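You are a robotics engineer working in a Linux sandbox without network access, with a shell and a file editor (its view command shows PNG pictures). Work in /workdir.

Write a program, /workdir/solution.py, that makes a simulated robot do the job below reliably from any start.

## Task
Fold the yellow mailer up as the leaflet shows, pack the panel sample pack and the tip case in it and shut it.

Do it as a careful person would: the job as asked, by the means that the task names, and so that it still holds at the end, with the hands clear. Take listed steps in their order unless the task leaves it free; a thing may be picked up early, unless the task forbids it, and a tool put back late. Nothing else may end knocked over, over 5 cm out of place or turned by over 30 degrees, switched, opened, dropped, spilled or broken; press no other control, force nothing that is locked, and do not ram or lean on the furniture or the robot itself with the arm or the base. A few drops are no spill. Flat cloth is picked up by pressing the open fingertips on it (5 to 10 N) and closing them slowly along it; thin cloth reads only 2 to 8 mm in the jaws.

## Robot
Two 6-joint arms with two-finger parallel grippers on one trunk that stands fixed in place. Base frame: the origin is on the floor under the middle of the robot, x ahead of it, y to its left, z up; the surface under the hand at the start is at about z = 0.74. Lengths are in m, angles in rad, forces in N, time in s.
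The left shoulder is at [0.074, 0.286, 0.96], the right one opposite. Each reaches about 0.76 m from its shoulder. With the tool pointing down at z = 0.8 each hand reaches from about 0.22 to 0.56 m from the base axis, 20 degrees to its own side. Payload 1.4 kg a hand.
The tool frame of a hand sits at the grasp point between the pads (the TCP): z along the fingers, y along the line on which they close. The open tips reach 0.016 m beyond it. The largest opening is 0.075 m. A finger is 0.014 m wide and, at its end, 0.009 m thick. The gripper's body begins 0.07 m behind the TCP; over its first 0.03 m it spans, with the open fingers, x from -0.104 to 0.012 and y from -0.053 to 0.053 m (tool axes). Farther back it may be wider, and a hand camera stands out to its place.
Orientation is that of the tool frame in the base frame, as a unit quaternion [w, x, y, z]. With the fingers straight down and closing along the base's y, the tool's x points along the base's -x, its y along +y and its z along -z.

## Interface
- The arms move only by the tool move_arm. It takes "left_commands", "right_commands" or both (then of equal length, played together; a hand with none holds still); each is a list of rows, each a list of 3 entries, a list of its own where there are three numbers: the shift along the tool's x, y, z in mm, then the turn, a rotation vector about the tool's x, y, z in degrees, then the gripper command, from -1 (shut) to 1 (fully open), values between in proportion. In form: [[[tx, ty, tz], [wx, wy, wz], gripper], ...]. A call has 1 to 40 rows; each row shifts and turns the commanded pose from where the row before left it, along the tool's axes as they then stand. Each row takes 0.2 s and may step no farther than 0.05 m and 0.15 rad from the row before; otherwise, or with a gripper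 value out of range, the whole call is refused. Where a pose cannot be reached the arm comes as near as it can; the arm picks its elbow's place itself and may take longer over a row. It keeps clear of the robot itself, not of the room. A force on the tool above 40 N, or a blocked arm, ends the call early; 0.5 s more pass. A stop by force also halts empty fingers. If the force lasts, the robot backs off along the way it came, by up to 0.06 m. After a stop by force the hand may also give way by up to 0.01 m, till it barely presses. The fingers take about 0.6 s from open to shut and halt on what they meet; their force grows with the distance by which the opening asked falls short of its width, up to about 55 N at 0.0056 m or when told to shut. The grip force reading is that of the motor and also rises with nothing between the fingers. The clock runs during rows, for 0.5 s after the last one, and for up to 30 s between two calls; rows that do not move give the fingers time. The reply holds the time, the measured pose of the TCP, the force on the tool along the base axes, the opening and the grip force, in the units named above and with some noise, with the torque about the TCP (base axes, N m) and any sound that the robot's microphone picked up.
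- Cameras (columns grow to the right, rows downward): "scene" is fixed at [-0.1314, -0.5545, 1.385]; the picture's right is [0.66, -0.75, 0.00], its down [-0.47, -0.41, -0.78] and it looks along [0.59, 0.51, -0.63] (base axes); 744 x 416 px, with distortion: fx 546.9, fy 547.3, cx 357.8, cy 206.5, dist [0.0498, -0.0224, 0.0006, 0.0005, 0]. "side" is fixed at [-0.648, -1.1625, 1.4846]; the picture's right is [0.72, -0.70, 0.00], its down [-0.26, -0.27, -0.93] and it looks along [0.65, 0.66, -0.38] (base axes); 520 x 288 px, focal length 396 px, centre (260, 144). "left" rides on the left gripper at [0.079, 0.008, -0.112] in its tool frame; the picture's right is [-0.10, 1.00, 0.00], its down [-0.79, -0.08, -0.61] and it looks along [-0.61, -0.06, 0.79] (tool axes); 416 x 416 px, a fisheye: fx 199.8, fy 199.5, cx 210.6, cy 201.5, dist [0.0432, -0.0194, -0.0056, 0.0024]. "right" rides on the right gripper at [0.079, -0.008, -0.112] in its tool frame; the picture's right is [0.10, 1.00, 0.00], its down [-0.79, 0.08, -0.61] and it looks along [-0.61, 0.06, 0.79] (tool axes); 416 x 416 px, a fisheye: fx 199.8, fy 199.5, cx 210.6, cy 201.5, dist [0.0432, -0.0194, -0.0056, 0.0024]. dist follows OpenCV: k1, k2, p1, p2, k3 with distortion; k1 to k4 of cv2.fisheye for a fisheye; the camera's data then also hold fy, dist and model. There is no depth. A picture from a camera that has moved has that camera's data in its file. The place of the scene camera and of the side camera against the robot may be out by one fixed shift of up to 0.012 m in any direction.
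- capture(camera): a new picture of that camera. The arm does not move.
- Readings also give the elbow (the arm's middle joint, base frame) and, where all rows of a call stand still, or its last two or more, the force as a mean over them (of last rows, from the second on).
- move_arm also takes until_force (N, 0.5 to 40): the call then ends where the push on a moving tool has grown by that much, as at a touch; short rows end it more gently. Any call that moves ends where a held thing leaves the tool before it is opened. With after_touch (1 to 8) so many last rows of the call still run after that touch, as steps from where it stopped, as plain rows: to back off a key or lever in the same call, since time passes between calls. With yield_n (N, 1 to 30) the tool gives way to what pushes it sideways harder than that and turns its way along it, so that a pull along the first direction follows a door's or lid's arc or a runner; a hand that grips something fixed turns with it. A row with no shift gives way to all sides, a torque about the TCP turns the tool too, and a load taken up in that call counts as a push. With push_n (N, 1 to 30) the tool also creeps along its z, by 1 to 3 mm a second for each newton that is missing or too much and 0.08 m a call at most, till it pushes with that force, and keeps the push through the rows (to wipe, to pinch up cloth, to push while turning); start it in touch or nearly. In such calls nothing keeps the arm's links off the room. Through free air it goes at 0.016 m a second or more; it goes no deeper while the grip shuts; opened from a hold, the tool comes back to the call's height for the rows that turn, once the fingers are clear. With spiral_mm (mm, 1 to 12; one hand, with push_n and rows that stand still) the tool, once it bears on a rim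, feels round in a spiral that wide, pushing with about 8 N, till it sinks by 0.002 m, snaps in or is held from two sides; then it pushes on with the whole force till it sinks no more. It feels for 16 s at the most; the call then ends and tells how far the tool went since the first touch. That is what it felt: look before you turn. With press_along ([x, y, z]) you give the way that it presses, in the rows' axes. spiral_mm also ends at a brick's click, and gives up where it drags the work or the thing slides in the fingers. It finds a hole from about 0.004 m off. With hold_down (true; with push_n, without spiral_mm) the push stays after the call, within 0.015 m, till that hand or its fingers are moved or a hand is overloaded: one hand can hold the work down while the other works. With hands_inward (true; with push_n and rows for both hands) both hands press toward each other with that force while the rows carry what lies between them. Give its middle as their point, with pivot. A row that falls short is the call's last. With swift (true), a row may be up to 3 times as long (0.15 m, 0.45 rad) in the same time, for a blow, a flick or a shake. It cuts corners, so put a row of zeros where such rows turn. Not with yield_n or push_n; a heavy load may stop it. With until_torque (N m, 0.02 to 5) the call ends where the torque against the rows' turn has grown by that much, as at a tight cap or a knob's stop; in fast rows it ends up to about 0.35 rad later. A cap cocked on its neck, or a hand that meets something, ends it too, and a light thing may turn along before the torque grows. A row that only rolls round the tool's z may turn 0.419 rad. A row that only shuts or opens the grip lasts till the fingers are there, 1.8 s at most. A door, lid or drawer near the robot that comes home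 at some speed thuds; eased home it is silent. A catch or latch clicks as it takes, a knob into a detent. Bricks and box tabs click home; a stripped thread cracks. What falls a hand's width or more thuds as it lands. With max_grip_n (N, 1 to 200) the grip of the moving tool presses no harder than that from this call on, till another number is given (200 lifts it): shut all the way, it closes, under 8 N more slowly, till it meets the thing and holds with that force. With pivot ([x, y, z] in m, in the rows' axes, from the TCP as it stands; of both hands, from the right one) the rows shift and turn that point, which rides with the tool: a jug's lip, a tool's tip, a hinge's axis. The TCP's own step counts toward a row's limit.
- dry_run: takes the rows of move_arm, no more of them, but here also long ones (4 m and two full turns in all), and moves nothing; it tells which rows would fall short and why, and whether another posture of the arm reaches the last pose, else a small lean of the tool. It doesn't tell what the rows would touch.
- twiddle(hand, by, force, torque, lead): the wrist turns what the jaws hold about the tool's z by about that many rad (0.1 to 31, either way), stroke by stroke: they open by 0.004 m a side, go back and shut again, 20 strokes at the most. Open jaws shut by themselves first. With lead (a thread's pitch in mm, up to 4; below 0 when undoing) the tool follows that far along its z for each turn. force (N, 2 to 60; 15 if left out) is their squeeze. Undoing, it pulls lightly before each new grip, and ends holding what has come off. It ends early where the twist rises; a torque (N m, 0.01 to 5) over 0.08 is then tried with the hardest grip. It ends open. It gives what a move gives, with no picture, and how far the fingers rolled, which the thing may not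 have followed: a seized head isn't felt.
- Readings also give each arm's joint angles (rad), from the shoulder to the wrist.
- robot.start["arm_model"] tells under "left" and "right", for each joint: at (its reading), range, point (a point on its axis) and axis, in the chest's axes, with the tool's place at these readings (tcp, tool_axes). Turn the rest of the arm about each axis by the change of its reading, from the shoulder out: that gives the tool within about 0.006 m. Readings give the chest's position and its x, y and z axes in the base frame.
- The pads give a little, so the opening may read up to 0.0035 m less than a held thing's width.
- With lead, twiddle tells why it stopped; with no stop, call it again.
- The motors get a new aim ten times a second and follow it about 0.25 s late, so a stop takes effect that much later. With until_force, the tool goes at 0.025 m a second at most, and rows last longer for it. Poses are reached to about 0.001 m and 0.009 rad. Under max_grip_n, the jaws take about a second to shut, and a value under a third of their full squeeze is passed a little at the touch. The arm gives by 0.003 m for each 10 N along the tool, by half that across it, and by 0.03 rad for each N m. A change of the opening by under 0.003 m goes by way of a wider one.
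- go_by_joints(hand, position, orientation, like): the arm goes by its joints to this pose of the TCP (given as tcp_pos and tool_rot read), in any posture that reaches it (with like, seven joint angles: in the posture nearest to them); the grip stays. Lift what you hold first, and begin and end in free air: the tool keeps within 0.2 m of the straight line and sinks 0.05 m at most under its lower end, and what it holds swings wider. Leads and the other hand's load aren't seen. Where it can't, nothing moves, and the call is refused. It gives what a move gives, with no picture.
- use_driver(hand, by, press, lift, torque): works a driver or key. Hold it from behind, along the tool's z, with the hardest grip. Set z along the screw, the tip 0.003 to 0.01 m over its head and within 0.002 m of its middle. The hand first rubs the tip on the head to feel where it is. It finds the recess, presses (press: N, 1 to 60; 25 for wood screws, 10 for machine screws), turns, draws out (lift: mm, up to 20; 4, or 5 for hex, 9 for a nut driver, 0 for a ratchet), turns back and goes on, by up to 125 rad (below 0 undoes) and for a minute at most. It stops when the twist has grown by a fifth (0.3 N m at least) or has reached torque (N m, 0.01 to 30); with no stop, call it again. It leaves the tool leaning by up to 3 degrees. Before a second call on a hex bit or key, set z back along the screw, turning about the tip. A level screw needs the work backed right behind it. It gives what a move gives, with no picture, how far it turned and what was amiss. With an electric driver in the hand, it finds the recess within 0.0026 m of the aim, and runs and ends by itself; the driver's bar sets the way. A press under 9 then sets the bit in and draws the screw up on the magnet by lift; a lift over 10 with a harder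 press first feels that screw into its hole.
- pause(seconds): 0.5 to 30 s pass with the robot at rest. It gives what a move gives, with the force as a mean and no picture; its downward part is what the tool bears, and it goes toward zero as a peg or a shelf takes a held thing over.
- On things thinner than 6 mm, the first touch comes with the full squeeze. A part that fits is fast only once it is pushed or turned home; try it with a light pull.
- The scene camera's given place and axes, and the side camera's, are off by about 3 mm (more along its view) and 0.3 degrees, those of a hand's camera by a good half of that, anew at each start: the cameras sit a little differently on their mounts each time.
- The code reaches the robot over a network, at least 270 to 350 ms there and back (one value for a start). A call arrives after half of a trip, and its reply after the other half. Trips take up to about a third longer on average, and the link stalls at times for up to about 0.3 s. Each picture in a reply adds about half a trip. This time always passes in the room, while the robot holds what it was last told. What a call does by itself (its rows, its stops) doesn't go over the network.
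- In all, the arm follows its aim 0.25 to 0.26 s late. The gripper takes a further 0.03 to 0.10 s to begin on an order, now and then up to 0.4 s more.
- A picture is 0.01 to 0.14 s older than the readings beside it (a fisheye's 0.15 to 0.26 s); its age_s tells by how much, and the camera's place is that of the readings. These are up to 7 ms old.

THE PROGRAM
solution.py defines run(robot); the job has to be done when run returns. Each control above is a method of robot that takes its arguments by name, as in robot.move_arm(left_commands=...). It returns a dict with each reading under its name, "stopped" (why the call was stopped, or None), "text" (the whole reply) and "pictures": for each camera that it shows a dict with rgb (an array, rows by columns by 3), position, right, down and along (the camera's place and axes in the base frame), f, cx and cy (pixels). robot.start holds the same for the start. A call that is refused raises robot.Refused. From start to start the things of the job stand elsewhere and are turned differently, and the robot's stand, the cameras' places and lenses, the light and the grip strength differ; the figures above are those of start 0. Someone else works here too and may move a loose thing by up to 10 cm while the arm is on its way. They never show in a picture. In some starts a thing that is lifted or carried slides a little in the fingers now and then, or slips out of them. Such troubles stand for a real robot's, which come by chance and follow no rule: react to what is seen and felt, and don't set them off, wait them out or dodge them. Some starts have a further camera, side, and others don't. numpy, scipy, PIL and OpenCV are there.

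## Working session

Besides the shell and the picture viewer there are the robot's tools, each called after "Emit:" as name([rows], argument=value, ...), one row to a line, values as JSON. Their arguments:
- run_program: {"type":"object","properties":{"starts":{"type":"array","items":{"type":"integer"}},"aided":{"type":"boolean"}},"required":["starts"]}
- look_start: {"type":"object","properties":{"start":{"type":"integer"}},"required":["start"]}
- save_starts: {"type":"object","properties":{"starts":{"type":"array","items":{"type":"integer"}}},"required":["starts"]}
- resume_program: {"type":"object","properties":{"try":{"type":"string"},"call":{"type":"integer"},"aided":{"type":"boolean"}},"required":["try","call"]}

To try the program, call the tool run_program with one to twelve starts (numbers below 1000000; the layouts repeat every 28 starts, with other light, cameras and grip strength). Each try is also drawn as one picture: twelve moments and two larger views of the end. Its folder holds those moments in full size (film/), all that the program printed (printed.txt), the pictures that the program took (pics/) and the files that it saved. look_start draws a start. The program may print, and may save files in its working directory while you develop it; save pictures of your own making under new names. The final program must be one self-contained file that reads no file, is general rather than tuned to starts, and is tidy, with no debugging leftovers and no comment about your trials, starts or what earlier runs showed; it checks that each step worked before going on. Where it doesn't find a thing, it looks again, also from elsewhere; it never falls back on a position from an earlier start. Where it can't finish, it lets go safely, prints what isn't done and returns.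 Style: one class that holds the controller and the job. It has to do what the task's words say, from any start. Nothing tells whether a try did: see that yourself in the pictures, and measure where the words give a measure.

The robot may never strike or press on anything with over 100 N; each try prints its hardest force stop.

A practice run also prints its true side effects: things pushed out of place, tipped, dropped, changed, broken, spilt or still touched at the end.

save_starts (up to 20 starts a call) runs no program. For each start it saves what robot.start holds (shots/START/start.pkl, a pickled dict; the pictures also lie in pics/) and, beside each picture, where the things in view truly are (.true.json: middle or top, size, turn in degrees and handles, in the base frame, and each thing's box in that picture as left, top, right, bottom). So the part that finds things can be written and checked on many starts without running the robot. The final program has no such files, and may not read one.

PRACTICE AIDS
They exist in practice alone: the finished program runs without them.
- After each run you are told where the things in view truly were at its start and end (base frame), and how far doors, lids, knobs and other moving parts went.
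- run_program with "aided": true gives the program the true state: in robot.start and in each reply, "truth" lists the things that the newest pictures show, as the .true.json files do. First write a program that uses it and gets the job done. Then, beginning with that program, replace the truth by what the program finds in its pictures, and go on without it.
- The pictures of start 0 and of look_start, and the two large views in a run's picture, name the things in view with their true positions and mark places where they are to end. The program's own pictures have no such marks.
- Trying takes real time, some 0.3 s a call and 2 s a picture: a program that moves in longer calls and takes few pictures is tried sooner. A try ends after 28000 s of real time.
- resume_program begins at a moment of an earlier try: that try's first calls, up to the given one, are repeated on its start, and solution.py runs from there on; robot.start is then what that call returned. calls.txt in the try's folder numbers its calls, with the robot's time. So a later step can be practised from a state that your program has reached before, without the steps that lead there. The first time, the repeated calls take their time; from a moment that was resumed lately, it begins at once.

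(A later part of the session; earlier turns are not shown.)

```bash
cd /workdir && cat src/a_head.py src/d_cam.py
```

```text
"""Fold a roll-end mailer, pack two items in it and shut it, with two arms.

Lengths are in mm and angles in degrees unless a name says otherwise. The box frame sits
on the table under the middle of the mailer's floor, x to its right, y toward its lid.
The right hand works on the side x > 0 and the left hand on the side x < 0.
"""
import contextlib
import re
from functools import partial

import cv2
import numpy as np
from scipy import ndimage
from scipy.spatial import cKDTree
from scipy.spatial.transform import Rotation

HAND = {-1: "left", 1: "right"}
END = {-1: "-", 1: "+"}
JOINTS = [0, 1, 3, 4, 5, 6]
UP = np.array([0.0, 0.0, 1.0])
TIP = 16.0
CARD = 2.7
TABLE_GUESS = 740.0
MAP_CORNER, MAP_STEP, MAP_SIZE = np.array([0.0, -750.0]), 5.0, (190, 290)
ITEMS = {"tip case": (104, 26, 17), "sample pack": (66, 44, 18)}
# Where the fingertips let each item go, in the box frame, and how far the hand leans forward there.
BERTHS = {"tip case": ((4, 27, 14), 18), "sample pack": ((4, -14, 16), 0)}


def mirrored(half):
    return half + [(-x, y) for x, y in half[::-1]]


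# Panels of the flat blank: parent, direction away from the crease, place of the crease
# along that direction, outline. A name that ends in + or - tells the side of the box.
PANELS = {
    "floor": (None, (0, 0), 0, mirrored([(88.2, -54), (88.2, 54)])),
    "front": ("floor", (0, -1), 54, mirrored([(4, -102.5), (9, -106), (11, -112.4), (85, -112.4), (85, -54)])),
    "back": ("floor", (0, 1), 54, mirrored([(85, 54), (85, 113.1)])),
    "lid": ("back", (0, 1), 113.1, mirrored([(77, 113.1), (77, 217.6)])),
    "tuck": ("lid", (0, 1), 217.6,
             mirrored([(72, 217.6), (72, 251), (70.5, 259), (66.2, 265.4), (60, 269.7), (52, 271.2)])),
}
EAR = [(85, 56.8), (131, 57), (134, 60), (134, 96.5), (110, 109.5), (85, 111)]
for _sign, _end in ((1, "+"), (-1, "-")):
    for _name, _parent, _crease, _outline in (
            ("front ear", "front", 85, [(x, -y) for x, y in EAR]),
            ("back ear", "back", 85, EAR),
            ("outer", "floor", 88.2, [(88.2, -55.3), (147.2, -55.3), (147.2, 55.3), (88.2, 55.3)]),
            ("top", "outer" + _end, 147.2, [(147.2, -51), (154.2, -51), (154.2, 51), (147.2, 51)]),
            ("inner", "top" + _end, 154.2,
             [(154.2, -51), (211, -48), (211, -38), (214, -36), (214, -20), (211, -18),
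              (211, 18), (214, 20), (214, 36), (211, 38), (211, 48), (154.2, 51)]),
            ("wing", "lid", 77, [(77, 115.5), (95, 122.5), (105, 131), (115, 143), (126.3, 160),
                                 (126.3, 194.5), (77, 211.8)])):
        PANELS[_name + _end] = (_parent, (_sign, 0), _crease, [(_sign * x, y) for x, y in _outline])
INDEX = {name: i for i, name in enumerate(PANELS)}

# The hands' most demanding poses in each step, for work on the side x > 0: the working (1) or
# the other (-1) hand, its fingertips in the box frame, its facing and its lean.
STEPS = {
    "book": [(1, (50, -76, 24), 0, (0, 0)), (1, (50, 143, 80), 0, (0, 12)), (1, (50, 40, 130), 0, (0, -32)),
             (1, (50, -5, 108), 0, (0, -20)), (-1, (-60, 100, 5), 180, (-38, 14)), (-1, (-130, 100, 110), 180, (-30, 0)),
             (1, (55, -112, 32), 0, (30, 0)), (-1, (-62, 22, 5), 180, (-30, -8))],
    "front": [(1, (55, -112, 32), 0, (30, 0)), (1, (55, -10, 20), 0, (30, 0)), (-1, (-62, 22, 5), 180, (-30, -8))],
    "ears": [(1, (165, 75, 20), -90, (43, -15)), (1, (160, 20, 28), 0, (43, -20)), (1, (55, 35, 18), 0, (43, -20)),
             (1, (165, -66, 20), 0, (43, -12)), (1, (60, -30, 20), 0, (43, 14)), (-1, (-38, -56, 24), 180, (-27, -6))],
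    "roll": [(1, (225, -8, 12), -90, (40, -33)), (1, (64, -8, 76), -90, (35, -33)), (1, (75, -8, 17), -90, (0, -33)),
             (-1, (-85, 22, 30), -90, (0, -44)), (-1, (-85, -8, 35), -90, (0, -33))],
    "pack": [(1, (4, 28, 8), 0, (10, -18)), (1, (4, -13, 22), 0, (10, 0)), (1, (4, 0, 100), 0, (25, -18))],
    "wing": [(1, (150, 70, 105), 0, (55, 0)), (1, (54, 25, 105), 0, (55, 0)), (-1, (-85, -8, 35), -90, (0, -33))],
    "tuck": [(1, (120, 85, 185), -90, (15, -35)), (1, (20, 20, 150), -90, (15, -35)), (-1, (-64, 62, 111), 180, (-66, 0)),
             (-1, (-150, 62, 135), 180, (-66, 0)), (1, (85, -8, 35), -90, (0, -33))],
    "shut": [(1, (0, 50, 205), 0, (25, 0)), (1, (0, 30, 150), 0, (25, -35)), (1, (0, -50, 60), 0, (25, -20))],
}

# Layout of the estimated state: per arm, its joints' offsets, sags and gains and the errors
# of its foot and of its camera's mount; the error of the picture in hand; the box's x, y, z
# and yaw; the angle of every crease.
ARM = {-1: slice(0, 30), 1: slice(30, 60)}
SHOT = slice(60, 66)
BOX = slice(66, 70)
FOLD = 70
ARM_SPREAD = ([.01, .015, .015, .035, .03, .04] + [1e-4, .0015, .004, .01, .006, 1e-4] + [.005, .005, .008, .012, .005, .002]
              + [9, 4, 4] + [.012] * 3 + [1.5] * 3 + [.003] * 3)
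SHOT_SPREAD = [.6] * 3 + [.004] * 3


def turn(vector):
    """Rotation matrix of a rotation vector in radians."""
    angle = np.linalg.norm(vector)
    if angle < 1e-12:
        return np.eye(3)
    x, y, z = np.asarray(vector) / angle
    k = np.array([[0, -z, y], [z, 0, -x], [-y, x, 0]])
    return np.eye(3) + np.sin(angle) * k + (1 - np.cos(angle)) * k @ k


def turn_vector(rotation):
    return Rotation.from_matrix(rotation).as_rotvec()


def frame(rotation=np.eye(3), place=(0, 0, 0)):
    pose = np.eye(4)
    pose[:3, :3], pose[:3, 3] = rotation, place
    return pose


def inverse(pose):
    return frame(pose[:3, :3].T, -pose[:3, :3].T @ pose[:3, 3])


def apply(pose, points):
    """Points moved by a pose, or by each of an array of poses."""
    points = np.asarray(points, float)
    shift = pose[..., None, :3, 3] if pose.ndim > 2 and points.ndim > 1 else pose[..., :3, 3]
    return points @ np.swapaxes(pose[..., :3, :3], -1, -2) + shift


def raised(pose, height):
    return frame(place=UP * height) @ pose


def planar(x, y, z, yaw):
    """Level pose, or an array of them."""
    x, y, z, yaw = np.broadcast_arrays(x, y, z, np.radians(yaw))
    cos, sin, zero = np.cos(yaw), np.sin(yaw), np.zeros(yaw.shape)
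    entries = [cos, -sin, zero, x, sin, cos, zero, y, zero, zero, zero + 1, z, zero, zero, zero, zero + 1]
    return np.stack(entries, -1).reshape(*yaw.shape, 4, 4)


def lattice(*axes):
    return np.stack(np.meshgrid(*axes, indexing="ij"), -1)


def blend(a, b, share):
    rotation = a[:3, :3] @ turn(share * turn_vector(a[:3, :3].T @ b[:3, :3]))
    return frame(rotation, a[:3, 3] + share * (b[:3, 3] - a[:3, 3]))


def polar(angle):
    return np.array([np.cos(np.radians(angle)), np.sin(np.radians(angle))])


def wrap(angle):
    return (angle + 180) % 360 - 180


def tool(tip, facing, lean=(0, 0), across=0.0):
    """Pose of a hand that points down, with its fingertips at `tip`.

    `facing` is the heading of the side that carries the camera, `lean` tips the wrist toward
    (x, y) by that many degrees, and `across` moves the point meant along the jaws' line.
    """
    rotation = turn(np.cross(UP, np.radians([*lean, 0]))) @ turn(UP * np.radians(facing)) @ np.diag([1., -1, -1])
    return frame(rotation, np.asarray(tip, float) - rotation @ (0, across, TIP))


def grip_pose(kind, end):
    """Pose in the box frame of a hand that holds the box."""
    if kind == "wall":
        return tool((85 * end, -8, 35), -90, (0, -33))
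    if kind == "upright front":
        return tool((38 * end, -56.5, 24), 90 - 90 * end, (27 * end, -6))
    return tool((50 * end, -54, 24), 90 - 90 * end)


def heading(pose):
    return np.degrees(np.arctan2(pose[..., 1, 0], pose[..., 0, 0]))


class Mishap(Exception):
    """Raised where a step has gone wrong and is to be begun again."""


class MailerJob:
    def __init__(self, robot):
        self.robot = robot
        self.reading = robot.start
        self.arms = {side: self.read_arm(robot.start["arm_model"][name]) for side, name in HAND.items()}
        self.command = {side: self.forward(side, self.joints(side)) for side in HAND}
        self.opening = {side: 75.0 for side in HAND}
        self.lead = {side: np.zeros(3) for side in HAND}
        self.mounts = {side: [] for side in HAND}
        self.state = np.zeros(FOLD + len(PANELS))
        self.state[BOX] = 350, 0, TABLE_GUESS, -90
        spread = ARM_SPREAD * 2 + SHOT_SPREAD + [100, 100, 8, 50] + [.3] * len(PANELS)
        self.cov = np.diag(np.square(spread))
        self.walls, self.items, self.table_colour = [], {}, {}
        self.holding, self.packed, self.locked, self.moves, self.clicks = {}, set(), set(), dict.fromkeys(ITEMS, 0), 0
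        self.explored = self.cleared = False
        self.clutter = self.support = np.full(MAP_SIZE[::-1], 300.0)
        self.build_card_model()

    # ------------------------------------------------------------------ pictures

    def snap(self, side):
        return self.make_shot(side, self.robot.capture(camera=HAND[side])["pictures"][HAND[side]])

    def make_shot(self, side, picture):
        """A hand camera's picture with all that is needed to measure in it."""
        joints = self.joints(side)
        axes = Rotation.from_matrix(np.c_[picture["right"], picture["down"], picture["along"]]).as_matrix()
        self.mounts[side].append(inverse(self.forward(side, joints)) @ frame(axes, np.array(picture["position"]) * 1000))
        rgb = picture["rgb"].astype("f4")
        shot = {"side": side, "joints": joints, "torques": self.weight_torques(side, joints), "rgb": rgb,
                "lens": picture, "mount": self.mount(side), "error": np.zeros(6)}
        shot["hidden"] = self.robot_mask(shot)
        chroma = np.minimum(rgb[..., 0], rgb[..., 1]) - rgb[..., 2]
        shot["card"] = (chroma > .3 * rgb.max(2) + 6) & (rgb[..., 0] > rgb[..., 1])
        plain = ~ndimage.binary_fill_holes((rgb.min(2) < .45 * rgb.max(2)) | (rgb.max(2) < 45) & ~shot["hidden"] | shot["card"])
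        shot["evidence"] = np.where(shot["hidden"], 0, np.where(shot["card"], 1, -1 * plain)).astype("f4")
        shot["yellow"] = cv2.GaussianBlur(chroma, (0, 0), .6) / (np.median(chroma[shot["card"]]) if shot["card"].any() else 100)
        return shot

    def mount(self, side):
        mounts = np.array(self.mounts[side])
        return frame(Rotation.from_matrix(mounts[:, :3, :3]).mean().as_matrix(), mounts[:, :3, 3].mean(0))

    def camera(self, shot, state=None, error=None):
        """True pose of a picture's camera in the base frame."""
        state = self.state if state is None else state
        side = shot["side"]
        hand = self.corrected(side, shot["joints"], shot["torques"], state)
        error = state[ARM[side]][24:] + (shot["error"] if error is None else error)
        return hand @ shot["mount"] @ frame(turn(error[3:]), error[:3])

    @staticmethod
    def project(shot, points):
        """Pixels of points given in the camera's frame."""
        lens = shot["lens"]
        radius = np.hypot(points[..., 0], points[..., 1]) + 1e-9
        theta = np.minimum(np.arctan2(radius, points[..., 2]), 1.35)
        scale = theta * np.polyval([*lens["dist"][::-1], 1], theta ** 2) / radius
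        return points[..., :2] * scale[..., None] * (lens["f"], lens["fy"]) + (lens["cx"], lens["cy"])

    @staticmethod
    def lookup(image, pixels):
        column = np.clip(np.rint(pixels[..., 0]), 0, image.shape[1] - 1).astype(int)
        return image[np.clip(np.rint(pixels[..., 1]), 0, image.shape[0] - 1).astype(int), column]

    @staticmethod
    def hand_parts(side, opening):
        """Corners of the convex parts of a hand, in its tool frame."""
        def slabs(*levels):
            return np.array([(x, y, z) for xs, ys, z in levels for x in xs for y in ys], float)
        parts = []
        for sign in (1, -1):
            near, mid, far = (sign * (opening / 2 + np.array([0, t])) for t in (5, 17, 23))
            parts.append(slabs(((-7, 6), near, TIP), ((-45, 10), mid, -35)))
            parts.append(slabs(((-45, 10), mid, -35), ((-85, 12), far, -68)))
        parts.append(slabs(((-104, 12), (-53, 53), -70), ((-104, 12), (-53, 53), -100)))
        parts.append(slabs(((-76, -12), (-32, 32), -100), ((-76, -12), (-32, 32), -215)))
        lens = (-8 * side - 14, -8 * side + 14)
        parts.append(slabs(((-20, 96), lens, -105), ((-20, 96), lens, -138)))
        return parts

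    def robot_mask(self, shot):
        """Pixels that show the robot's hands or lie outside the lens's circle."""
        side, (rows, columns) = shot["side"], shot["rgb"].shape[:2]
        mask = np.ones((rows, columns), "u1")
        cv2.circle(mask, (columns // 2, rows // 2), int(.54 * rows), 0, -1)
        cv2.rectangle(mask, (0, 0), (columns - 1, rows - 1), 1, 3)
        width = {s: self.reading[HAND[s] + "_gripper_width"] * 1000 for s in HAND}
        parts = [apply(inverse(shot["mount"]), part) for part in self.hand_parts(side, width[side])[:6]]
        if self.holding.get(side, (None,))[0] in ITEMS:
            size = np.array(ITEMS[self.holding[side][0]]) + (6, 6, 16)
            parts.append(apply(inverse(shot["mount"]), lattice(*[(-.5, .5)] * 3).reshape(-1, 3) * size + (0, 0, 12)))
        view, points = inverse(self.camera(shot)), self.chain(-side, self.joints(-side))[1]
        parts += [apply(view @ self.true_pose(-side), part) for part in self.hand_parts(-side, width[-side])]
        ball = np.vstack([np.eye(3), -np.eye(3)]) * 48
        parts += [apply(view, np.vstack([points[k] + ball, points[k + 1] + ball])) for k in (1, 2, 3, 4)]
        parts += [apply(view, lattice((-90, 170), (y, y + 110), (790, 848)).reshape(-1, 3)) for y in range(-440, 440, 110)]
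        for part in parts:
            dense = np.vstack([(part[:, None] * t + part[None] * (1 - t)).reshape(-1, 3) for t in (0, .25, .5)])
            dense = dense[dense[:, 2] > .2 * np.linalg.norm(dense, axis=1)]
            if len(dense):
                cv2.fillConvexPoly(mask, cv2.convexHull(np.int32(self.project(shot, dense))), 1)
        return cv2.dilate(mask, np.ones((5, 5), "u1")) > 0

    # ------------------------------------------------------------------ fitting the card to pictures

    def seen_edges(self, shot, state, error=None):
        """The edge samples that a picture should show: panels, flat places, pixels, outward normals."""
        view = inverse(self.camera(shot, state, error)) @ self.box(state)
        eye, frames, owners = inverse(view)[:3, 3], self.panel_frames(state), self.edge_owner
        rotations = frames[owners, :3, :3]
        sight = eye - self.folded(frames, owners, self.edge_point)
        distance = np.linalg.norm(sight, axis=1)
        sight = np.einsum("nji,nj->ni", rotations, sight / distance[:, None])
        flat = self.edge_point + np.sign(sight[:, 2:]) * UP * CARD / 2
        points = self.folded(frames, owners, flat)
        outward = np.einsum("nij,nj->ni", rotations, self.edge_normal)
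        along = np.cross(rotations[:, :, 2], outward)
        pixels = self.project(shot, apply(view, points))
        tangent = self.project(shot, apply(view, points + .1 * along)) - pixels
        normal = np.c_[-tangent[:, 1], tangent[:, 0]] / (np.linalg.norm(tangent, axis=1)[:, None] + 1e-9)
        normal *= np.sign(((self.project(shot, apply(view, points + .1 * outward)) - pixels) * normal).sum(1))[:, None]
        covered = self.first_hit(frames, eye, points - outward, owners) < 1
        backed = np.isfinite(self.first_hit(frames, eye, points + 3 * outward, owners))
        dark_rim = self.edge_cut & ((self.edge_normal * sight).sum(1) * CARD * shot["lens"]["f"] / distance > .8)
        good = ~covered & (~backed | dark_rim | self.edge_slot) & (np.abs(sight[:, 2]) > .13)
        good &= ~self.lookup(shot["hidden"], pixels) & (points[:, 2] > -1)
        return owners[good], flat[good], pixels[good], normal[good]

    def edge_strength(self, shot, pixels, normals, reach):
        """Offsets along the normals, and how sharply the yellow ends at each of them."""
        offsets = np.arange(-reach - 1, reach + 1.01, .5)
        line = (pixels[:, None] + offsets[None, :, None] * normals[:, None]).astype("f4")
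        yellow = cv2.remap(shot["yellow"], line[..., 0], line[..., 1], cv2.INTER_LINEAR)
        drop = (yellow[:, :-4] - yellow[:, 4:]) * (yellow[:, :-4] > .35)
        return offsets[2:-2], np.where(self.lookup(shot["hidden"], line[:, 2:-2]), 0, drop)

    def silhouette(self, shot, state):
        """Points of the box frame that should look like card (+1) and points that should not (-1)."""
        frames, eye = self.panel_frames(state), (inverse(self.box(state)) @ self.camera(shot, state))[:3, 3]
        owners, points, normals = self.edge_owner[::3], self.edge_point[::3], self.edge_normal[::3]
        beside = self.folded(frames, owners, points + 7 * normals)
        bare = np.isinf(self.first_hit(frames, eye, beside, -1)) & (beside[:, 2] > -1)
        within = np.vstack([self.folded(frames, owners, points - 6 * normals)[bare],
                            self.folded(frames, self.face_owner[::3], self.face_point[::3])])
        return np.vstack([within, beside[bare]]), np.r_[np.ones(len(within)), -np.ones(bare.sum())]

    def search(self, shot, shift, yaw):
        """The state with the box where its outline fits a picture best, and a score of that fit."""
        points, signs = self.silhouette(shot, self.state)
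        evidence = cv2.GaussianBlur(shot["evidence"], (0, 0), 1.5)
        view, state = inverse(self.camera(shot)), self.state.copy()
        shifts, yaws = (size * np.arange(-(reach // size), reach // size + 1) for reach, size in ((shift, 24), (yaw, 10)))
        score = lambda places: self.lookup(evidence, self.project(shot, apply(view @ planar(*places.T), points))) @ signs
        state[BOX], best = self.refine(score, state[BOX] + lattice(shifts, shifts, 0, yaws).reshape(-1, 4), np.array([24.0, 24, 0, 10]))
        return state, best / len(points)

    @staticmethod
    def refine(score, places, step):
        """From a coarse grid of places (x, y, z, yaw), close in on the one that scores best."""
        for _ in range(6):
            scores = np.concatenate([score(part) for part in np.array_split(places, len(places) // 2000 + 1)])
            best, step = places[np.argsort(-scores)[:12]], step / 2
            places = best[:, None] + step * lattice((-1, 0, 1), (-1, 0, 1), 0, (-1, 0, 1)).reshape(-1, 4)
            places = np.unique(places.reshape(-1, 4), axis=0)
        return best[0], scores.max()

    def fit(self, shot, start=None):
        """Update the state from the card's edges in a picture. Gives the share of edges found."""
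        for index, spread in zip(range(SHOT.start, SHOT.stop), SHOT_SPREAD):
            self.loosen(index, spread, 0)
        free = np.r_[ARM[shot["side"]], SHOT, BOX, FOLD + 1:len(self.state)]
        spreads, prior = np.sqrt(np.diag(self.cov)), np.linalg.inv(self.cov)
        state, information, found = (self.state if start is None else start).copy(), prior, 0.0
        state[SHOT] = 0
        for widest in (20, 14, 10, 7, 5, 3, 3):
            owners, flat, pixels, normals = self.seen_edges(shot, state, state[SHOT])
            if len(owners) < 12:
                return 0.0
            jacobian = np.zeros((len(owners), len(state)))
            points = self.folded(self.panel_frames(state), owners, flat)
            view = inverse(self.camera(shot, state, state[SHOT])) @ self.box(state)
            for index in free:
                nudged, step = state.copy(), 1e-3 * spreads[index]
                nudged[index] += step
                if index > FOLD:
                    moved = apply(view, self.folded(self.panel_frames(nudged), owners, flat))
                else:
                    moved = apply(inverse(self.camera(shot, nudged, nudged[SHOT])) @ self.box(nudged), points)
                jacobian[:, index] = ((self.project(shot, moved) - pixels) * normals).sum(1) / step
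            reach = np.clip(2 + 3 * np.sqrt(((jacobian @ self.cov) * jacobian).sum(1)), 3, widest)
            offsets, drop = self.edge_strength(shot, pixels, normals, widest)
            weighted = np.minimum(drop, .3 + .3 * drop) * np.maximum(1 - .6 * (offsets / reach[:, None]) ** 2, 0)
            weighted[np.abs(offsets) > reach[:, None]] = 0
            best = np.clip(weighted.argmax(1), 2, len(offsets) - 3)[:, None] + np.arange(-2, 3)
            near = np.maximum(np.take_along_axis(drop, best, 1), 0) ** 3 + 1e-9
            miss, strong = (near * offsets[best]).sum(1) / near.sum(1), weighted.max(1) > .1
            change = np.zeros(len(state))
            for _ in range(5):
                weights = strong / (1 + ((miss - jacobian @ change) / np.maximum(.7, reach / 4)) ** 2) / 1.5 ** 2
                information = prior + (jacobian.T * weights) @ jacobian
                change = np.linalg.solve(information, jacobian.T @ (weights * miss) + prior @ (self.state - state))
            state += change
            found = np.mean(strong & (np.abs(miss - jacobian @ change) < 1.2))
        if found > .5:
            cov = np.linalg.inv(information)
            self.state, self.cov, shot["error"] = state, (cov + cov.T) / 2, state[SHOT].copy()
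        return found

    def outline(self, shot, state):
        """The pixels that the card would cover."""
        points = self.folded(self.panel_frames(state), self.edge_owner, self.edge_point)
        pixels = np.int32(4 * self.project(shot, apply(inverse(self.camera(shot, state)) @ self.box(state), points)))
        mask = np.zeros(shot["card"].shape, "u1")
        for index in range(len(PANELS)):
            cv2.fillPoly(mask, [pixels[(self.edge_owner == index) & ~self.edge_slot]], 1, shift=2)
        return mask > 0

    def agreement(self, shot, state):
        """How well a state explains a picture: card where there should be card, and edges where there should be edges."""
        pixels, normals = self.seen_edges(shot, state)[2:]
        edges = np.clip(self.edge_strength(shot, pixels, normals, 2)[1].max(1), 0, .25) * 4 - .5 if len(pixels) else 0
        return np.sum(edges) / 2 + shot["evidence"][self.outline(shot, state)].sum() / 40

    def misfit(self, shot):
        """How much of the card's outline, and of the card seen there, is not covered by the other."""
        mask = self.outline(shot, self.state)
        labels = ndimage.label(ndimage.binary_opening(shot["evidence"] > 0, np.ones((3, 3))))[0]
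        shares = np.bincount(labels[mask], minlength=labels.max() + 1) / np.bincount(labels.ravel())
        seen = (shares > .3)[labels] & (labels > 0)
        wrong = ndimage.binary_opening(mask & (shot["evidence"] < 0) | seen & ~mask, np.ones((5, 5)))
        return wrong.sum() / ((mask & (shot["evidence"] != 0)).sum() + 2000)

    def scan(self, shot, name):
        """Try a crease at every angle, and take one that explains the picture clearly better."""
        angles, scores, state = np.r_[self.angle(name), -21:130:7], [], self.state.copy()
        for state[FOLD + INDEX[name]] in angles:
            scores.append(self.agreement(shot, state))
        if max(scores) > scores[0] + 4:
            self.expect(name, angles[np.argmax(scores)], 6)

    def match(self, shot, touched=()):
        """Update the state from a picture, also where the box has moved or creases stand otherwise than expected.

        Gives the share of the card's outline that stays unexplained.
        """
        prior, results, loose = (self.state, self.cov), [], self.loose_creases()
        for shift, yaw, names, handicap in ((0, 0, (), 0), (0, 0, touched, 3), (24, 10, touched, 8), (0, 0, loose, 12), (130, 40, loose, 25)):
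            self.state, self.cov = prior[0].copy(), prior[1].copy()
            for _ in range(1 + (shift > 0)):
                self.state = self.search(shot, shift, yaw)[0] if shift else self.state
                for name in names:
                    self.scan(shot, name)
            if results and (self.state == prior[0]).all():
                if wrong < .02 and sound:
                    break
                continue
            self.box_may_have_moved(min(shift, 8), min(yaw, 4))
            start, information = self.state.copy(), np.linalg.inv(self.cov)
            found = self.fit(shot)
            change = self.state - start
            change[SHOT] = 0
            surprise = change @ information @ change
            score = self.agreement(shot, self.state) - handicap - surprise / 2 - 60 * (found <= .5)
            results.append((score, self.misfit(shot), surprise < 12 and found > .55, self.state, self.cov))
            _, wrong, sound, self.state, self.cov = max(results, key=lambda result: result[0])
            if (handicap or not touched) and wrong < (.02 if sound else .04 * (shift > 0)):
                break
        self.why = [(round(r[0]), round(float(r[1]), 3)) for r in results]
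        return wrong

    def loose_creases(self):
        """The creases that no finished side wall holds."""
        held = [name + END[side] for side in self.locked for name in ("front ear", "back ear", "outer", "top", "inner")]
        return [name for name in list(PANELS)[1:] if name not in held + ["front", "back"] * len(self.locked)]
```

```bash
cd /workdir && cat src/c_card.py src/e_move.py src/e_plan.py
```

```text
    # ------------------------------------------------------------------ model of the card

    def build_card_model(self):
        """A map of the blank's panels, samples along their edges and samples of their faces."""
        self.panel_map = np.full((800, 900), -1, np.int16)
        for i, (_, _, _, outline) in enumerate(PANELS.values()):
            cv2.fillPoly(self.panel_map, [np.int32(np.round((np.array(outline) + (225, 120)) * 2))], i)
        outlines = [(i, panel[3]) for i, panel in enumerate(PANELS.values())]
        owners, points, normals = [], [], []
        for i, outline in outlines:
            corners = np.array(outline, float)
            spin = np.sign(cv2.contourArea(corners.astype("f4"), True))
            for a, b in zip(corners, np.roll(corners, -1, 0)):
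                length = np.linalg.norm(b - a)
                count = int(length / 6 + .3)
                for k in range(count):
                    owners.append(i)
                    points.append([*(a + (b - a) * (k + .5) / count), CARD / 2])
                    normals.append([spin * (b - a)[1] / length, -spin * (b - a)[0] / length, 0])
        cut = list(self.panel_at(np.array(points) + np.array(normals)) < 0)
        for x, outward in ((79.3, 1), (83.7, -1), (-79.3, -1), (-83.7, 1)):
            for y in (-35, -29, -23, 23, 29, 35):
                owners.append(0)
                points.append([x, y, CARD / 2])
                normals.append([outward, 0, 0])
                cut.append(True)
        self.edge_owner, self.edge_point = np.array(owners), np.array(points)
        self.edge_normal, self.edge_cut = np.array(normals, float), np.array(cut)
        self.edge_slot = (self.edge_owner == 0) & self.edge_cut & (np.abs(self.edge_point[:, 1]) < 40)
        grid = np.array([(x, y, CARD / 2) for x in np.arange(-204, 205, 17) for y in np.arange(-106, 270, 17)])
        self.face_point = grid[self.panel_at(grid) >= 0]
        self.face_owner = self.panel_at(self.face_point)

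    def panel_at(self, flat):
        column, row = np.int32(np.round((np.clip(flat[..., :2], (-224, -119), (224, 279)) + (225, 120)) * 2)).T
        return self.panel_map[row, column].T

    def panel_frames(self, state):
        """For each panel, the map from the flat blank to the box frame."""
        frames = [np.eye(4)]
        for (parent, way, crease, _), angle in zip(list(PANELS.values())[1:], state[FOLD + 1:]):
            rotation = turn(np.radians(angle) * np.array([way[1], -way[0], 0]))
            pivot = np.array([way[0] * crease, way[1] * crease, CARD / 2])
            frames.append(frames[INDEX[parent]] @ frame(rotation, pivot - rotation @ pivot))
        return np.array(frames)

    @staticmethod
    def folded(frames, owners, flat):
        return np.einsum("nij,nj->ni", frames[owners, :3, :3], flat) + frames[owners, :3, 3]

    def first_hit(self, frames, eye, points, skip):
        """Share of the way from the eye to each point at which the sight line meets card."""
        rotations = frames[:, :3, :3]
        eyes = np.einsum("pji,pj->pi", rotations, eye - frames[:, :3, 3])
        rays = np.einsum("pji,nj->pni", rotations, points - eye)
        share = (CARD / 2 - eyes[:, None, 2]) / (rays[..., 2] + 1e-9)
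        panels = np.arange(len(frames))[:, None]
        meets = (self.panel_at(eyes[:, None] + share[..., None] * rays) == panels) & (share > 0) & (panels != skip)
        return np.where(meets, share, np.inf).min(0)

    def angle(self, name):
        return self.state[FOLD + INDEX[name]]

    def loosen(self, index, spread, value=None):
        """Forget how well one entry of the state is known, and perhaps set it."""
        if value is not None:
            self.state[index] = value
            self.cov[index], self.cov[:, index] = 0, 0
        self.cov[index, index] += spread ** 2

    def expect(self, name, angle, spread):
        self.loosen(FOLD + INDEX[name], spread, angle)

    def box_may_have_moved(self, shift, yaw):
        for offset, spread in ((0, shift), (1, shift), (3, yaw)):
            self.loosen(BOX.start + offset, spread)

    # ------------------------------------------------------------------ moving

    def at(self, tip, facing, lean=(0, 0), across=0.0):
        """A hand's pose in the base frame, from its pose at the box."""
        return self.box() @ tool(tip, facing, lean, across)

    def posture(self, side, goal, margin=0.03):
        return self.solve(side, goal, self.postures(side, goal), margin)

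    def aim(self, side, goal):
        """The pose to command so that the hand truly comes to the goal."""
        joints = self.posture(side, goal, -.05)[0]
        command = goal
        for _ in range(2):
            actual = self.corrected(side, joints, self.weight_torques(side, joints), self.state)
            command = self.forward(side, joints) @ inverse(actual) @ goal
            joints = self.solve(side, command, joints, -.05)[0]
        return command

    def rebase(self, side):
        """Take the measured pose for the commanded one; right only while the hand is free."""
        self.command[side] = self.forward(side, self.joints(side))

    def play(self, side, path, **options):
        """Run a list of (commanded pose, opening)."""
        while path:
            rows = []
            for pose, self.opening[side] in path[:40]:
                step, self.command[side] = inverse(self.command[side]) @ pose, pose
                rows.append([step[:3, 3].tolist(), np.degrees(turn_vector(step[:3, :3])).tolist(),
                             float(np.clip(self.opening[side] / 37.5 - 1, -1, 1))])
            self.reading = self.robot.move_arm(**{HAND[side] + "_commands": rows}, **options)
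            stopped, path, played = self.reading["stopped"], path[40:], path[:40]
            self.clicks += self.reading["text"].count("click")
            short = re.findall(r"short by ([\d.]+) m and ([\d.]+) rad", self.reading["text"])
            if stopped or short:
                self.rebase(side)
            if stopped and "left the tool" in stopped and side not in self.holding:
                path = played[int(re.search(r"row (\d+)", stopped)[1]):] + path
                if path:
                    path = [(blend(self.command[side], path[0][0], .5), path[0][1])] + path
            elif stopped:
                raise Mishap(stopped.split(";")[0])
            elif any(float(way) > .013 or float(angle) > .13 for way, angle in short):
                raise Mishap(f"the {HAND[side]} arm fell short")

    @staticmethod
    def apart(a, b):
        """How far (about mm) two poses lie from each other."""
        return np.linalg.norm(np.r_[a[:3, 3] - b[:3, 3], 100 * turn_vector(a[:3, :3].T @ b[:3, :3])])

    def line(self, side, goals, step=10.0, opening=None):
        """Rows through the goals in straight lines. A goal may come with an opening of its own."""
        path, pose, width = [], self.command[side], self.opening[side] if opening is None else opening
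        for goal in goals:
            goal, wanted = goal if isinstance(goal, tuple) else (goal, width)
            target = self.aim(side, goal)
            change = inverse(pose) @ target
            count = max(1, int(np.ceil(max(np.linalg.norm(change[:3, 3]) / step,
                                           np.linalg.norm(turn_vector(change[:3, :3])) / .11))))
            path += [(blend(pose, target, k / count), width + (wanted - width) * k / count) for k in range(1, count + 1)]
            pose, width = target, wanted
        return path

    def move(self, side, *goals, step=10.0, opening=None, **options):
        self.play(side, self.line(side, goals, step, opening), **options)

    def stay(self, side, rows, opening=None, **options):
        self.play(side, [(self.command[side], self.opening[side] if opening is None else opening)] * rows, **options)

    def sweep(self, side, goals):
        """Commanded poses through the goals by the joints, for long moves in free air."""
        path, joints = [], self.joints(side)
        for goal in goals:
            target, start = self.posture(side, self.aim(side, goal))[0], joints
            for count in range(1, 80):
                poses = [self.forward(side, start + (target - start) * k / count) for k in range(count + 1)]
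                steps = [inverse(a) @ b for a, b in zip(poses, poses[1:])]
                if all(np.linalg.norm(s[:3, 3]) < 36 and np.trace(s[:3, :3]) > 1 + 2 * np.cos(.13) for s in steps):
                    break
            path, joints = path + poses[1:] + poses[-1:], target

    def travel(self, side, goal, opening=None):
        """Go to a pose through free air, by a higher way if the direct one passes too near something."""
        self.rebase(side)
        start, opening = self.true_pose(side), self.opening[side] if opening is None else opening
        lifted = lambda pose, height: raised(pose, max(0, self.state[BOX][2] + height - pose[2, 3]))
        wide = max(opening, self.opening[side])
        margin = lambda poses: np.minimum(self.hand_room(side, poses, wide), self.ease(side, poses) + 15)
        needed, best = min(22, *margin(np.array([start, goal]))) - 6, None
        for vias in ([], *([lifted(start, height), lifted(goal, height)] for height in (120, 190, 260)),
                     [lifted(start, 200), self.perch(side), lifted(goal, 200)]):
            path = self.sweep(side, vias + [goal])
            between = np.array([blend(a, b, share) for a, b in zip(path, path[1:]) for share in (.5, 1)])
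            least = margin(between @ inverse(self.command[side]) @ start).min()
            if best is None or least > best[0] + 2:
                best = least, path
            if least >= needed:
                break
        self.play(side, [(pose, opening) for pose in best[1]])

    def perch(self, side):
        """Where a hand waits: drawn in, and as far to its own side as the walls allow once they are known."""
        if not self.walls and side < 0:
            return self.arms[side]["hand"]
        bearings = -side * np.arange(15, -51, -5) if self.walls else np.array([-15])
        poses = planar(*self.arms[side]["points"][0, :2], 0, bearings) @ tool((190, 0, 1050), 180, (-30, 0))
        return poses[np.argmax(np.minimum(self.ease(side, poses), 22))]

    def park(self, side):
        self.let_go(side)
        if self.apart(self.true_pose(side), self.perch(side)) > 30:
            self.travel(side, self.perch(side))

    def rise(self, side, height):
        """Straight up, till the fingertips are that high over the table."""
        self.rebase(side)
        self.move(side, raised(self.true_pose(side), max(0.0, height - self.where(side)[2])), step=20)

    def settle(self, side, goal, tolerance=1.0):
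        """In free air, correct what the soft joints have left over."""
        for _ in range(3):
            self.rebase(side)
            if np.linalg.norm(apply(self.true_pose(side), (0, 0, TIP)) - apply(goal, (0, 0, TIP))) < tolerance:
                break
            self.move(side, goal)
        self.rebase(side)

    def wait(self, seconds):
        self.reading = self.robot.pause(seconds=seconds)

    def width(self, side):
        return self.reading[HAND[side] + "_gripper_width"] * 1000

    def push(self, side, rows, force, **options):
        """Stand still and press straight down."""
        self.stay(side, rows, push_n=force, press_along=self.downward(side), **options)

    def downward(self, side):
        return (-self.true_pose(side)[2, :3]).tolist()

    def touch_down(self, side, force):
        """From just above the card, come down on it softly and then press."""
        self.push(side, 7, 4)
        self.push(side, 4, force)

    def press_down(self, side, force=12):
        """Press down, and keep pressing while the other hand works."""
        self.touch_down(side, force)
        self.push(side, 2, force, hold_down=True)

    def follow(self, side, goals, tolerance=3.0, most=25, holder=None):
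        """Against a load, lead the soft arm through goals that ride with the box, which another hand may hold."""
        goals = [goal if isinstance(goal, tuple) else (goal, self.opening[side]) for goal in goals]
        goals = [(inverse(self.box()) @ pose, opening) for pose, opening in goals]
        hold = inverse(self.true_pose(holder)) @ self.box() if holder else None
        for pose, opening in goals:
            for _ in range(3):
                self.move(side, (frame(place=self.lead[side]) @ self.box() @ pose, opening), step=6)
                if holder:
                    self.set_box(self.true_pose(holder) @ hold)
                missing = apply(self.box() @ pose, (0, 0, TIP)) - apply(self.true_pose(side), (0, 0, TIP))
                lead = self.lead[side] + missing * (1, 1, .6)
                self.lead[side] = lead * min(1, most / np.linalg.norm(lead))
                if np.linalg.norm(missing) < tolerance:
                    break

    def set_box(self, pose):
        self.state[BOX] += (*(pose[:2, 3] - self.state[BOX][:2]), 0, wrap(heading(pose) - self.state[BOX][3]))

    # ------------------------------------------------------------------ the table and what is on it

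    def bare_table(self, shot):
        """Pixels of the even surface that surrounds the flat blank."""
        shade = np.log(cv2.GaussianBlur(shot["rgb"], (0, 0), 1.0) + 8)
        ring = (self.edge_point + 20 * self.edge_normal)[self.edge_cut]
        seeds = self.project(shot, apply(inverse(self.camera(shot)) @ self.box(), ring[self.panel_at(ring) < 0]))
        seeds = seeds[~self.lookup(shot["hidden"] | shot["card"], seeds)]
        if len(seeds) < 30:
            return np.zeros(shot["card"].shape, bool)
        self.table_colour.setdefault(shot["side"], np.median(self.lookup(shot["rgb"], seeds), 0))
        shade -= np.median(self.lookup(shade, seeds), 0)
        bright = shade.mean(2)
        slope = np.hypot(cv2.Sobel(bright, -1, 1, 0), cv2.Sobel(bright, -1, 0, 1)) / 8
        even = (np.abs(bright) < .4) & (np.abs(shade - bright[..., None]).max(2) < .05) & (slope < .022) & ~shot["hidden"]
        labels = ndimage.label(ndimage.binary_opening(even, np.ones((3, 3))))[0]
        votes = np.bincount(self.lookup(labels * (np.abs(bright) < .15), seeds), minlength=labels.max() + 1)
        votes[0] = 0
        return ndimage.binary_dilation(votes[labels] > .12 * votes.max(), iterations=2)

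    def map_table(self, shots):
        """Find the table's extent, the walls around it and the clutter on it."""
        cells = lattice(*(np.arange(size) for size in MAP_SIZE), 0)[:, :, 0].swapaxes(0, 1) * MAP_STEP
        cells += (*MAP_CORNER, self.state[BOX][2])
        bare, looks = np.zeros((2, *cells.shape[:2]))
        for shot in shots:
            camera = self.camera(shot)
            steep = camera[2, 3] - cells[..., 2] > .42 * np.linalg.norm(cells - camera[:3, 3], axis=-1)
            pixels = self.project(shot, apply(inverse(camera), cells))
            bare += self.lookup(self.bare_table(shot), pixels) & steep
            looks += ~self.lookup(shot["hidden"], pixels) & steep
        free = bare > .3 * looks
        own = ndimage.binary_dilation(self.panel_at(apply(inverse(self.box()), cells)) >= 0, iterations=3)
        own |= self.item_room(cells) < 22
        labels = ndimage.label(ndimage.binary_opening(free | own, iterations=2))[0]
        free &= labels == np.bincount(labels[own]).argmax()
        hull = cv2.convexHull(cv2.findNonZero(ndimage.binary_opening(free, iterations=2).astype("u1")))
        table = cv2.fillConvexPoly(np.zeros(free.shape, "u1"), hull, 1) > 0
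        corners = cv2.approxPolyDP(hull, 3, True)[:, 0] * MAP_STEP + MAP_CORNER
        self.walls = []
        for a, b in zip(corners, np.roll(corners, -1, 0)):
            normal = np.array([b[1] - a[1], a[0] - b[0]]) / np.linalg.norm(b - a)
            normal *= np.sign(normal @ (a - corners.mean(0)))
            if np.linalg.norm(b - a) > 150 and all(normal @ (a - arm["points"][0, :2]) > 60 for arm in self.arms.values()):
                self.walls.append((normal, normal @ a))
        signed = lambda mask: (ndimage.distance_transform_edt(mask) - ndimage.distance_transform_edt(~mask)) * MAP_STEP
        blocked = ndimage.binary_erosion(table, iterations=3) & ~free & ~own
        self.support, self.clutter = signed(table), signed(~ndimage.binary_opening(blocked, np.ones((2, 2))))

    def mapped(self, layer, points):
        return self.lookup(layer, (points[..., :2] - MAP_CORNER) / MAP_STEP)

    def room(self, points):
        """Free space round points: to the walls, and to clutter, which is taken to be the higher the larger it is."""
        gap = self.mapped(self.clutter, points)
        gap = np.maximum(gap, points[..., 2] - self.state[BOX][2] - 50 + 2 * np.minimum(gap, 0))
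        for normal, offset in self.walls:
            gap = np.minimum(gap, offset - points[..., :2] @ normal)
        return gap

    def item_room(self, points, skip=None):
        gap = np.full(points.shape[:-1], 300.0)
        for name, pose in self.items.items():
            if name != skip and name not in self.packed:
                beyond = np.abs(apply(inverse(pose), points)) - np.array(ITEMS[name]) * (.5, .5, 1)
                gap = np.minimum(gap, np.linalg.norm(np.maximum(beyond, 0), axis=-1) + np.minimum(beyond[..., :2].max(-1), 0))
        return gap

    def ease(self, side, poses):
        """How far (about mm) each pose is from the arm's limits, the robot's own body and the room."""
        angles, elbow, wrist = self.linkage(side, poses)
        joints, (low, high) = self.postures(side, poses), self.arms[side]["range"].T
        limits = np.degrees(np.minimum(np.minimum(joints - low, high - joints).min(-1) - .05, (angles[..., 2] - .3) / 2))
        parts = self.hand_parts(side, 50)
        points = np.vstack([parts[1][4:], parts[3][4:]] + [(part + part[np.arange(8) ^ 4]) / 2 for part in parts[4:]] + parts[4:])
        points = apply(poses, np.unique(points, axis=0))
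        body = np.maximum(points[..., 0] - 175, points[..., 2] - 857).min(-1)
        foot = np.linalg.norm(points[..., :2] - self.arms[side]["points"][0, :2], axis=-1)
        body = np.minimum(body, np.maximum(foot - 70, points[..., 2] - 1080).min(-1))
        body = np.minimum(body, np.linalg.norm(np.linspace(elbow, wrist, 7)[..., :2], axis=-1).min(0) - 130)
        table = points[..., 2].min(-1) - self.state[BOX][2] - 8
        room = np.minimum(self.room(points).min(-1) - 12, np.minimum(self.room(wrist), self.room(elbow)) - 70)
        return np.minimum.reduce([2 * limits, body, 3 * table, room])

    def footprint(self, every=4):
        frames = self.panel_frames(self.state)
        return np.vstack([self.folded(frames, self.edge_owner[::every], self.edge_point[::every]),
                          self.folded(frames, self.face_owner[::every], self.face_point[::every])])

    def hand_room(self, side, poses, opening, *skip):
        """Least distance from a hand at each of the poses to the card, the items and the other hand."""
        parts = self.hand_parts(-side, self.opening[-side])
        cloud = [apply(self.true_pose(-side), np.vstack(parts + [part.mean(0) for part in parts]))]
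        if "mailer" in skip:
            cloud[0] += 1e3
        else:
            cloud.append(apply(self.box(), self.footprint(1)))
        block = lattice(np.linspace(-.5, .5, 7), (-.5, 0, .5), (.3, 1)).reshape(-1, 3)
        held = self.holding.get(side, (None,))[0]
        cloud += [apply(pose, block * ITEMS[name]) for name, pose in self.items.items() if name not in (*skip, held)]
        x, y, z = np.moveaxis((np.vstack(cloud) - poses[..., None, :3, 3]) @ poses[..., :3, :3], -1, 0)
        up = np.clip((TIP - z) / 84, 0, 1)
        gaps = [np.maximum.reduce([low - x, x - high, np.abs(y) - half, back - z, z - ahead]) for low, high, half, back, ahead in (
            (-7 - 78 * up, 7 + 5 * up, opening / 2 + 9 + 14 * up, -68, TIP), (-104, 12, 53, -100, -68),
            (-76, -12, 32, -215, -100), (-20, 96, 22, -138, -105), *[(-56, 56, 24, -15, 35)] * (held in ITEMS))]
        return np.minimum(np.minimum.reduce(gaps).min(-1), self.arm_room(side, poses))

    def arm_room(self, side, poses):
        """Least distance from an arm at each of the poses to the other arm, both taken as rows of balls."""
        def balls(side, poses):
            _, elbow, wrist = self.linkage(side, poses)
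            knuckle = wrist - 60 * poses[..., :3, 2]
            hand = apply(poses, [(-44, 0, -150), (-75, 0, -90), (-20, 0, -90), (70, 0, -120)])
            return np.concatenate([np.linspace(elbow, knuckle, 5, axis=-2), wrist[..., None, :], hand], -2)

        between = balls(side, poses)[..., None, :] - balls(-side, self.true_pose(-side))
        return np.linalg.norm(between, axis=-1).min((-1, -2)) - 95

    def fitness(self, step, side, places, avoid=None):
        """How much room a step has with the box at each of the places (x, y, z, yaw), and what that costs."""
        boxes = planar(*places.T)
        keys = [(side * hand, tool((side * x, y, z), 90 + side * (facing - 90), (side * lean[0], lean[1])))
                for hand, (x, y, z), facing, lean in STEPS[step]]
        points = [self.footprint()] + [apply(pose, (0, 0, TIP)) for _, pose in keys]
        points = apply(boxes, np.vstack(points + [lattice((-214, 214), (110, 165), 20).reshape(-1, 3)] * (step == "book")))
        floor = apply(boxes, lattice((-75, 75), (-40, 85 if step == "book" else 45), 0).reshape(-1, 3))
        room = np.minimum.reduce([self.ease(hand, boxes @ pose) for hand, pose in keys]
                                 + [self.room(points).min(1) - 6, self.mapped(self.support, floor).min(1) + 8])
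        if avoid is not None:
            room = np.minimum(room, cKDTree(avoid).query(points, distance_upper_bound=90)[0].min(1).clip(0, 90) / 2 - 20)
        return room, 3 * np.maximum(22 - room, 0) + 25 * np.maximum(6 - room, 0) + 4 * np.maximum(20 - self.item_room(points).min(1), 0)

    def route(self, side, hold, judge):
        """The cheapest way to slide the box, held by one hand, to a place that `judge` likes: cost, room there, places."""
        start = self.state[BOX]
        axes = [np.arange(start[0] % 15 + 210, 520, 15), np.arange(start[1] % 20 - 440, 160, 20), start[3] % 10 + np.arange(-270, 90, 10)]
        places = lattice(axes[0], axes[1], start[2], axes[2])[:, :, 0]
        node = np.unravel_index(np.linalg.norm(np.concatenate([places[..., :2] - start[:2], wrap(places[..., 3:] - start[3])], -1), axis=-1).argmin(), places.shape[:3])
        boxes = planar(*np.moveaxis(places, -1, 0))
        ease = self.ease(side, boxes @ hold)
        open_ = ease >= min(2, ease[node])
        points = apply(boxes[open_], self.footprint())
        toll = np.full(ease.shape, np.inf)
        toll[open_] = (2 + np.maximum(8 - ease[open_], 0) + 1.5 * np.maximum(14 - self.room(points).min(1), 0)
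                       + .3 * np.maximum(12 - self.item_room(points).min(1), 0) + .1 * np.maximum(120 - points[..., 0].min(1), 0))
        away = np.abs(places[..., 3] + 90)
        room, end = np.full(ease.shape, -100.0), 3000 + 10 * away
        room[open_ & (away < 66)], end[open_ & (away < 66)] = judge(places[open_ & (away < 66)])
        total = end = np.where(open_, end, np.inf)
        for _ in range(50):
            total = np.minimum(end, ndimage.minimum_filter(total + toll, 3, mode=("nearest", "nearest", "wrap")))
        way, cost = [], total[node]
        while total[node] < end[node] and len(way) < 50:
            around = (node + lattice(*[(0, -1, 1)] * 3).reshape(-1, 3)) % ease.shape
            around = around[np.abs(around - node)[:, :2].max(1) < 2]
            node = tuple(around[(total + toll)[tuple(around.T)].argmin()])
            way.append(places[node])
        return cost, room[node], way

    # ------------------------------------------------------------------ finding things

    def item_colours(self, shot, name, shaded):
        """Pixels in the colour of an item's case, and how much each pixel looks like its white label (-1 to 1)."""
        red, green, blue = (shot["rgb"] / self.table_colour[shot["side"]]).transpose(2, 0, 1)
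        reddish = (red > 1.4 * green + .05) & (green - blue < .3 * (red - blue))
        case = reddish if name == "tip case" else (np.maximum(red, green) < .75) & ~reddish
        return case & ~shot["hidden"], np.clip((blue - (.62 if shaded else 1.15)) / .35, -1, 1) * ~shot["hidden"]

    def find_item(self, shot, name, near=None):
        """Pose of an item that lies on the table (near a pose, if given) and a score of up to 1; or None."""
        case, white = self.item_colours(shot, name, near is not None and self.inside(near, name))
        fine = [cv2.resize(image.astype("f4"), None, fx=4, fy=4) for image in (2 * case - 1, white)]
        camera, table, size = self.camera(shot), self.state[BOX][2], np.array(ITEMS[name])
        along = np.linspace(-.8, .8, 7)
        rim = np.vstack([lattice(along, (-1, 1), 0).reshape(-1, 3), lattice((-1, 1), along[::2], 0).reshape(-1, 3)])
        outward, border = np.trunc(rim), (rim * (.425, .35, 0) + UP) * size

        def score(places):
            poses = inverse(camera) @ planar(*places.T)
            sample = lambda image, points: self.lookup(image, 4 * self.project(shot, apply(poses, points)) + 1.5)
            crisp = sum(sample(fine[1], border - gap * outward) - sample(fine[1], border + gap * outward) for gap in (1.5, 3.5))
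            flanks = (rim + UP) * size / 2
            facing = (apply(poses, flanks) * (apply(poses, flanks + outward) - apply(poses, flanks))).sum(-1) < 0
            coloured = (sample(fine[0], flanks) * facing).sum(1) / np.maximum(facing.sum(1), 1)
            return .8 * crisp.mean(1) / 4 + .2 * coloured

        cells = lattice(np.arange(150, 900, 7), np.arange(-600, 600, 7), table).reshape(-1, 3)
        cells = cells[(self.mapped(self.support, cells) > -20) & (camera[2, 3] - table > .35 * np.linalg.norm(cells - camera[:3, 3], axis=1))]
        if near is not None:
            cells = cells[np.linalg.norm(cells - near[:3, 3], axis=1) < 150]
        likely = ndimage.binary_dilation(case, iterations=30) & (cv2.blur(white, (3, 3)) > 0)
        cells = cells[self.lookup(likely, self.project(shot, apply(inverse(camera), cells + UP * size[2])))]
        if len(cells) == 0:
            return None
        places = (np.c_[cells, 0 * cells[:, 0]][:, None] + lattice(0, 0, 0, np.arange(0, 180, 12)).reshape(-1, 4)).reshape(-1, 4)
        place, best = self.refine(score, places, np.array([7.0, 7, 0, 12]))
        return (planar(*place), best) if best > .5 else None

    @staticmethod
    def viewpoints():
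        return [(side, tool((x, y - 250 * (side > 0), 985), facing, 5 * polar(facing))) for side in HAND
                for x, y, facing in ((310, 70, 130), (335, 10, 205), (380, -60, 165))[::-side]]

    def survey(self):
        """Look over the table from high up, find the blank, and map what is around it."""
        shots = []
        for side, pose in self.viewpoints():
            self.park(-side)
            self.travel(side, pose, 75)
            shots.append(self.snap(side))
        self.state[BOX] = 400, -50, TABLE_GUESS, 0
        found = [self.search(shot, 340, 180) for shot in shots]
        order = np.argsort([-score for _, score in found])
        if found[order[0]][1] < .3:
            raise Mishap("the mailer is not in sight")
        self.state = found[order[0]][0]
        for index in order:
            self.fit(shots[index], self.search(shots[index], 75, 10)[0])
        self.map_table(shots)
        return shots

    def note_items(self, shots):
        for name in set(ITEMS) - set(self.items) - self.packed:
            found = [sight for sight in (self.find_item(shot, name) for shot in shots) if sight]
            if found:
                self.items[name] = max(found, key=lambda sight: sight[1])[0]

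    def calibrate(self):
        """Look at the blank from many sides and heights, to learn how each arm truly stands."""
        shots = []
        for side in (1, -1):
            self.park(-side)
            shoulder = self.arms[side]["points"][0]
            for swing, lean, height, aside in ((0, (0, 0), 160, 0), (-80, (0, 0), 110, 0), (80, (0, 0), 110, 0), (70, (0, 25), 80, 40),
                                               (0, (25, 0), 80, 40), (-70, (0, -25), 80, -40), (-90, (35, 0), 70, 0)):
                middle = apply(self.box(), (0, 40, height))
                bearing = np.degrees(np.arctan2(*(shoulder - middle)[1::-1]))
                shifts = lattice(np.arange(-100, 201, 20), np.arange(-100, 101, 20), 0).reshape(-1, 3)
                poses = planar(*middle, bearing) @ planar(*shifts.T, 0) @ tool((0, aside, 0), swing, lean)
                eases = self.ease(side, poses)
                best = np.argmax(4 * np.minimum(eases, 25) - np.linalg.norm(shifts, axis=1))
                if eases[best] > 10:
                    with contextlib.suppress(Mishap):
                        self.travel(side, poses[best])
                    shots.append(self.snap(side))
                    self.fit(shots[-1], self.search(shots[-1], 25, 0)[0])
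            self.rise(side, 200)
        return shots
```

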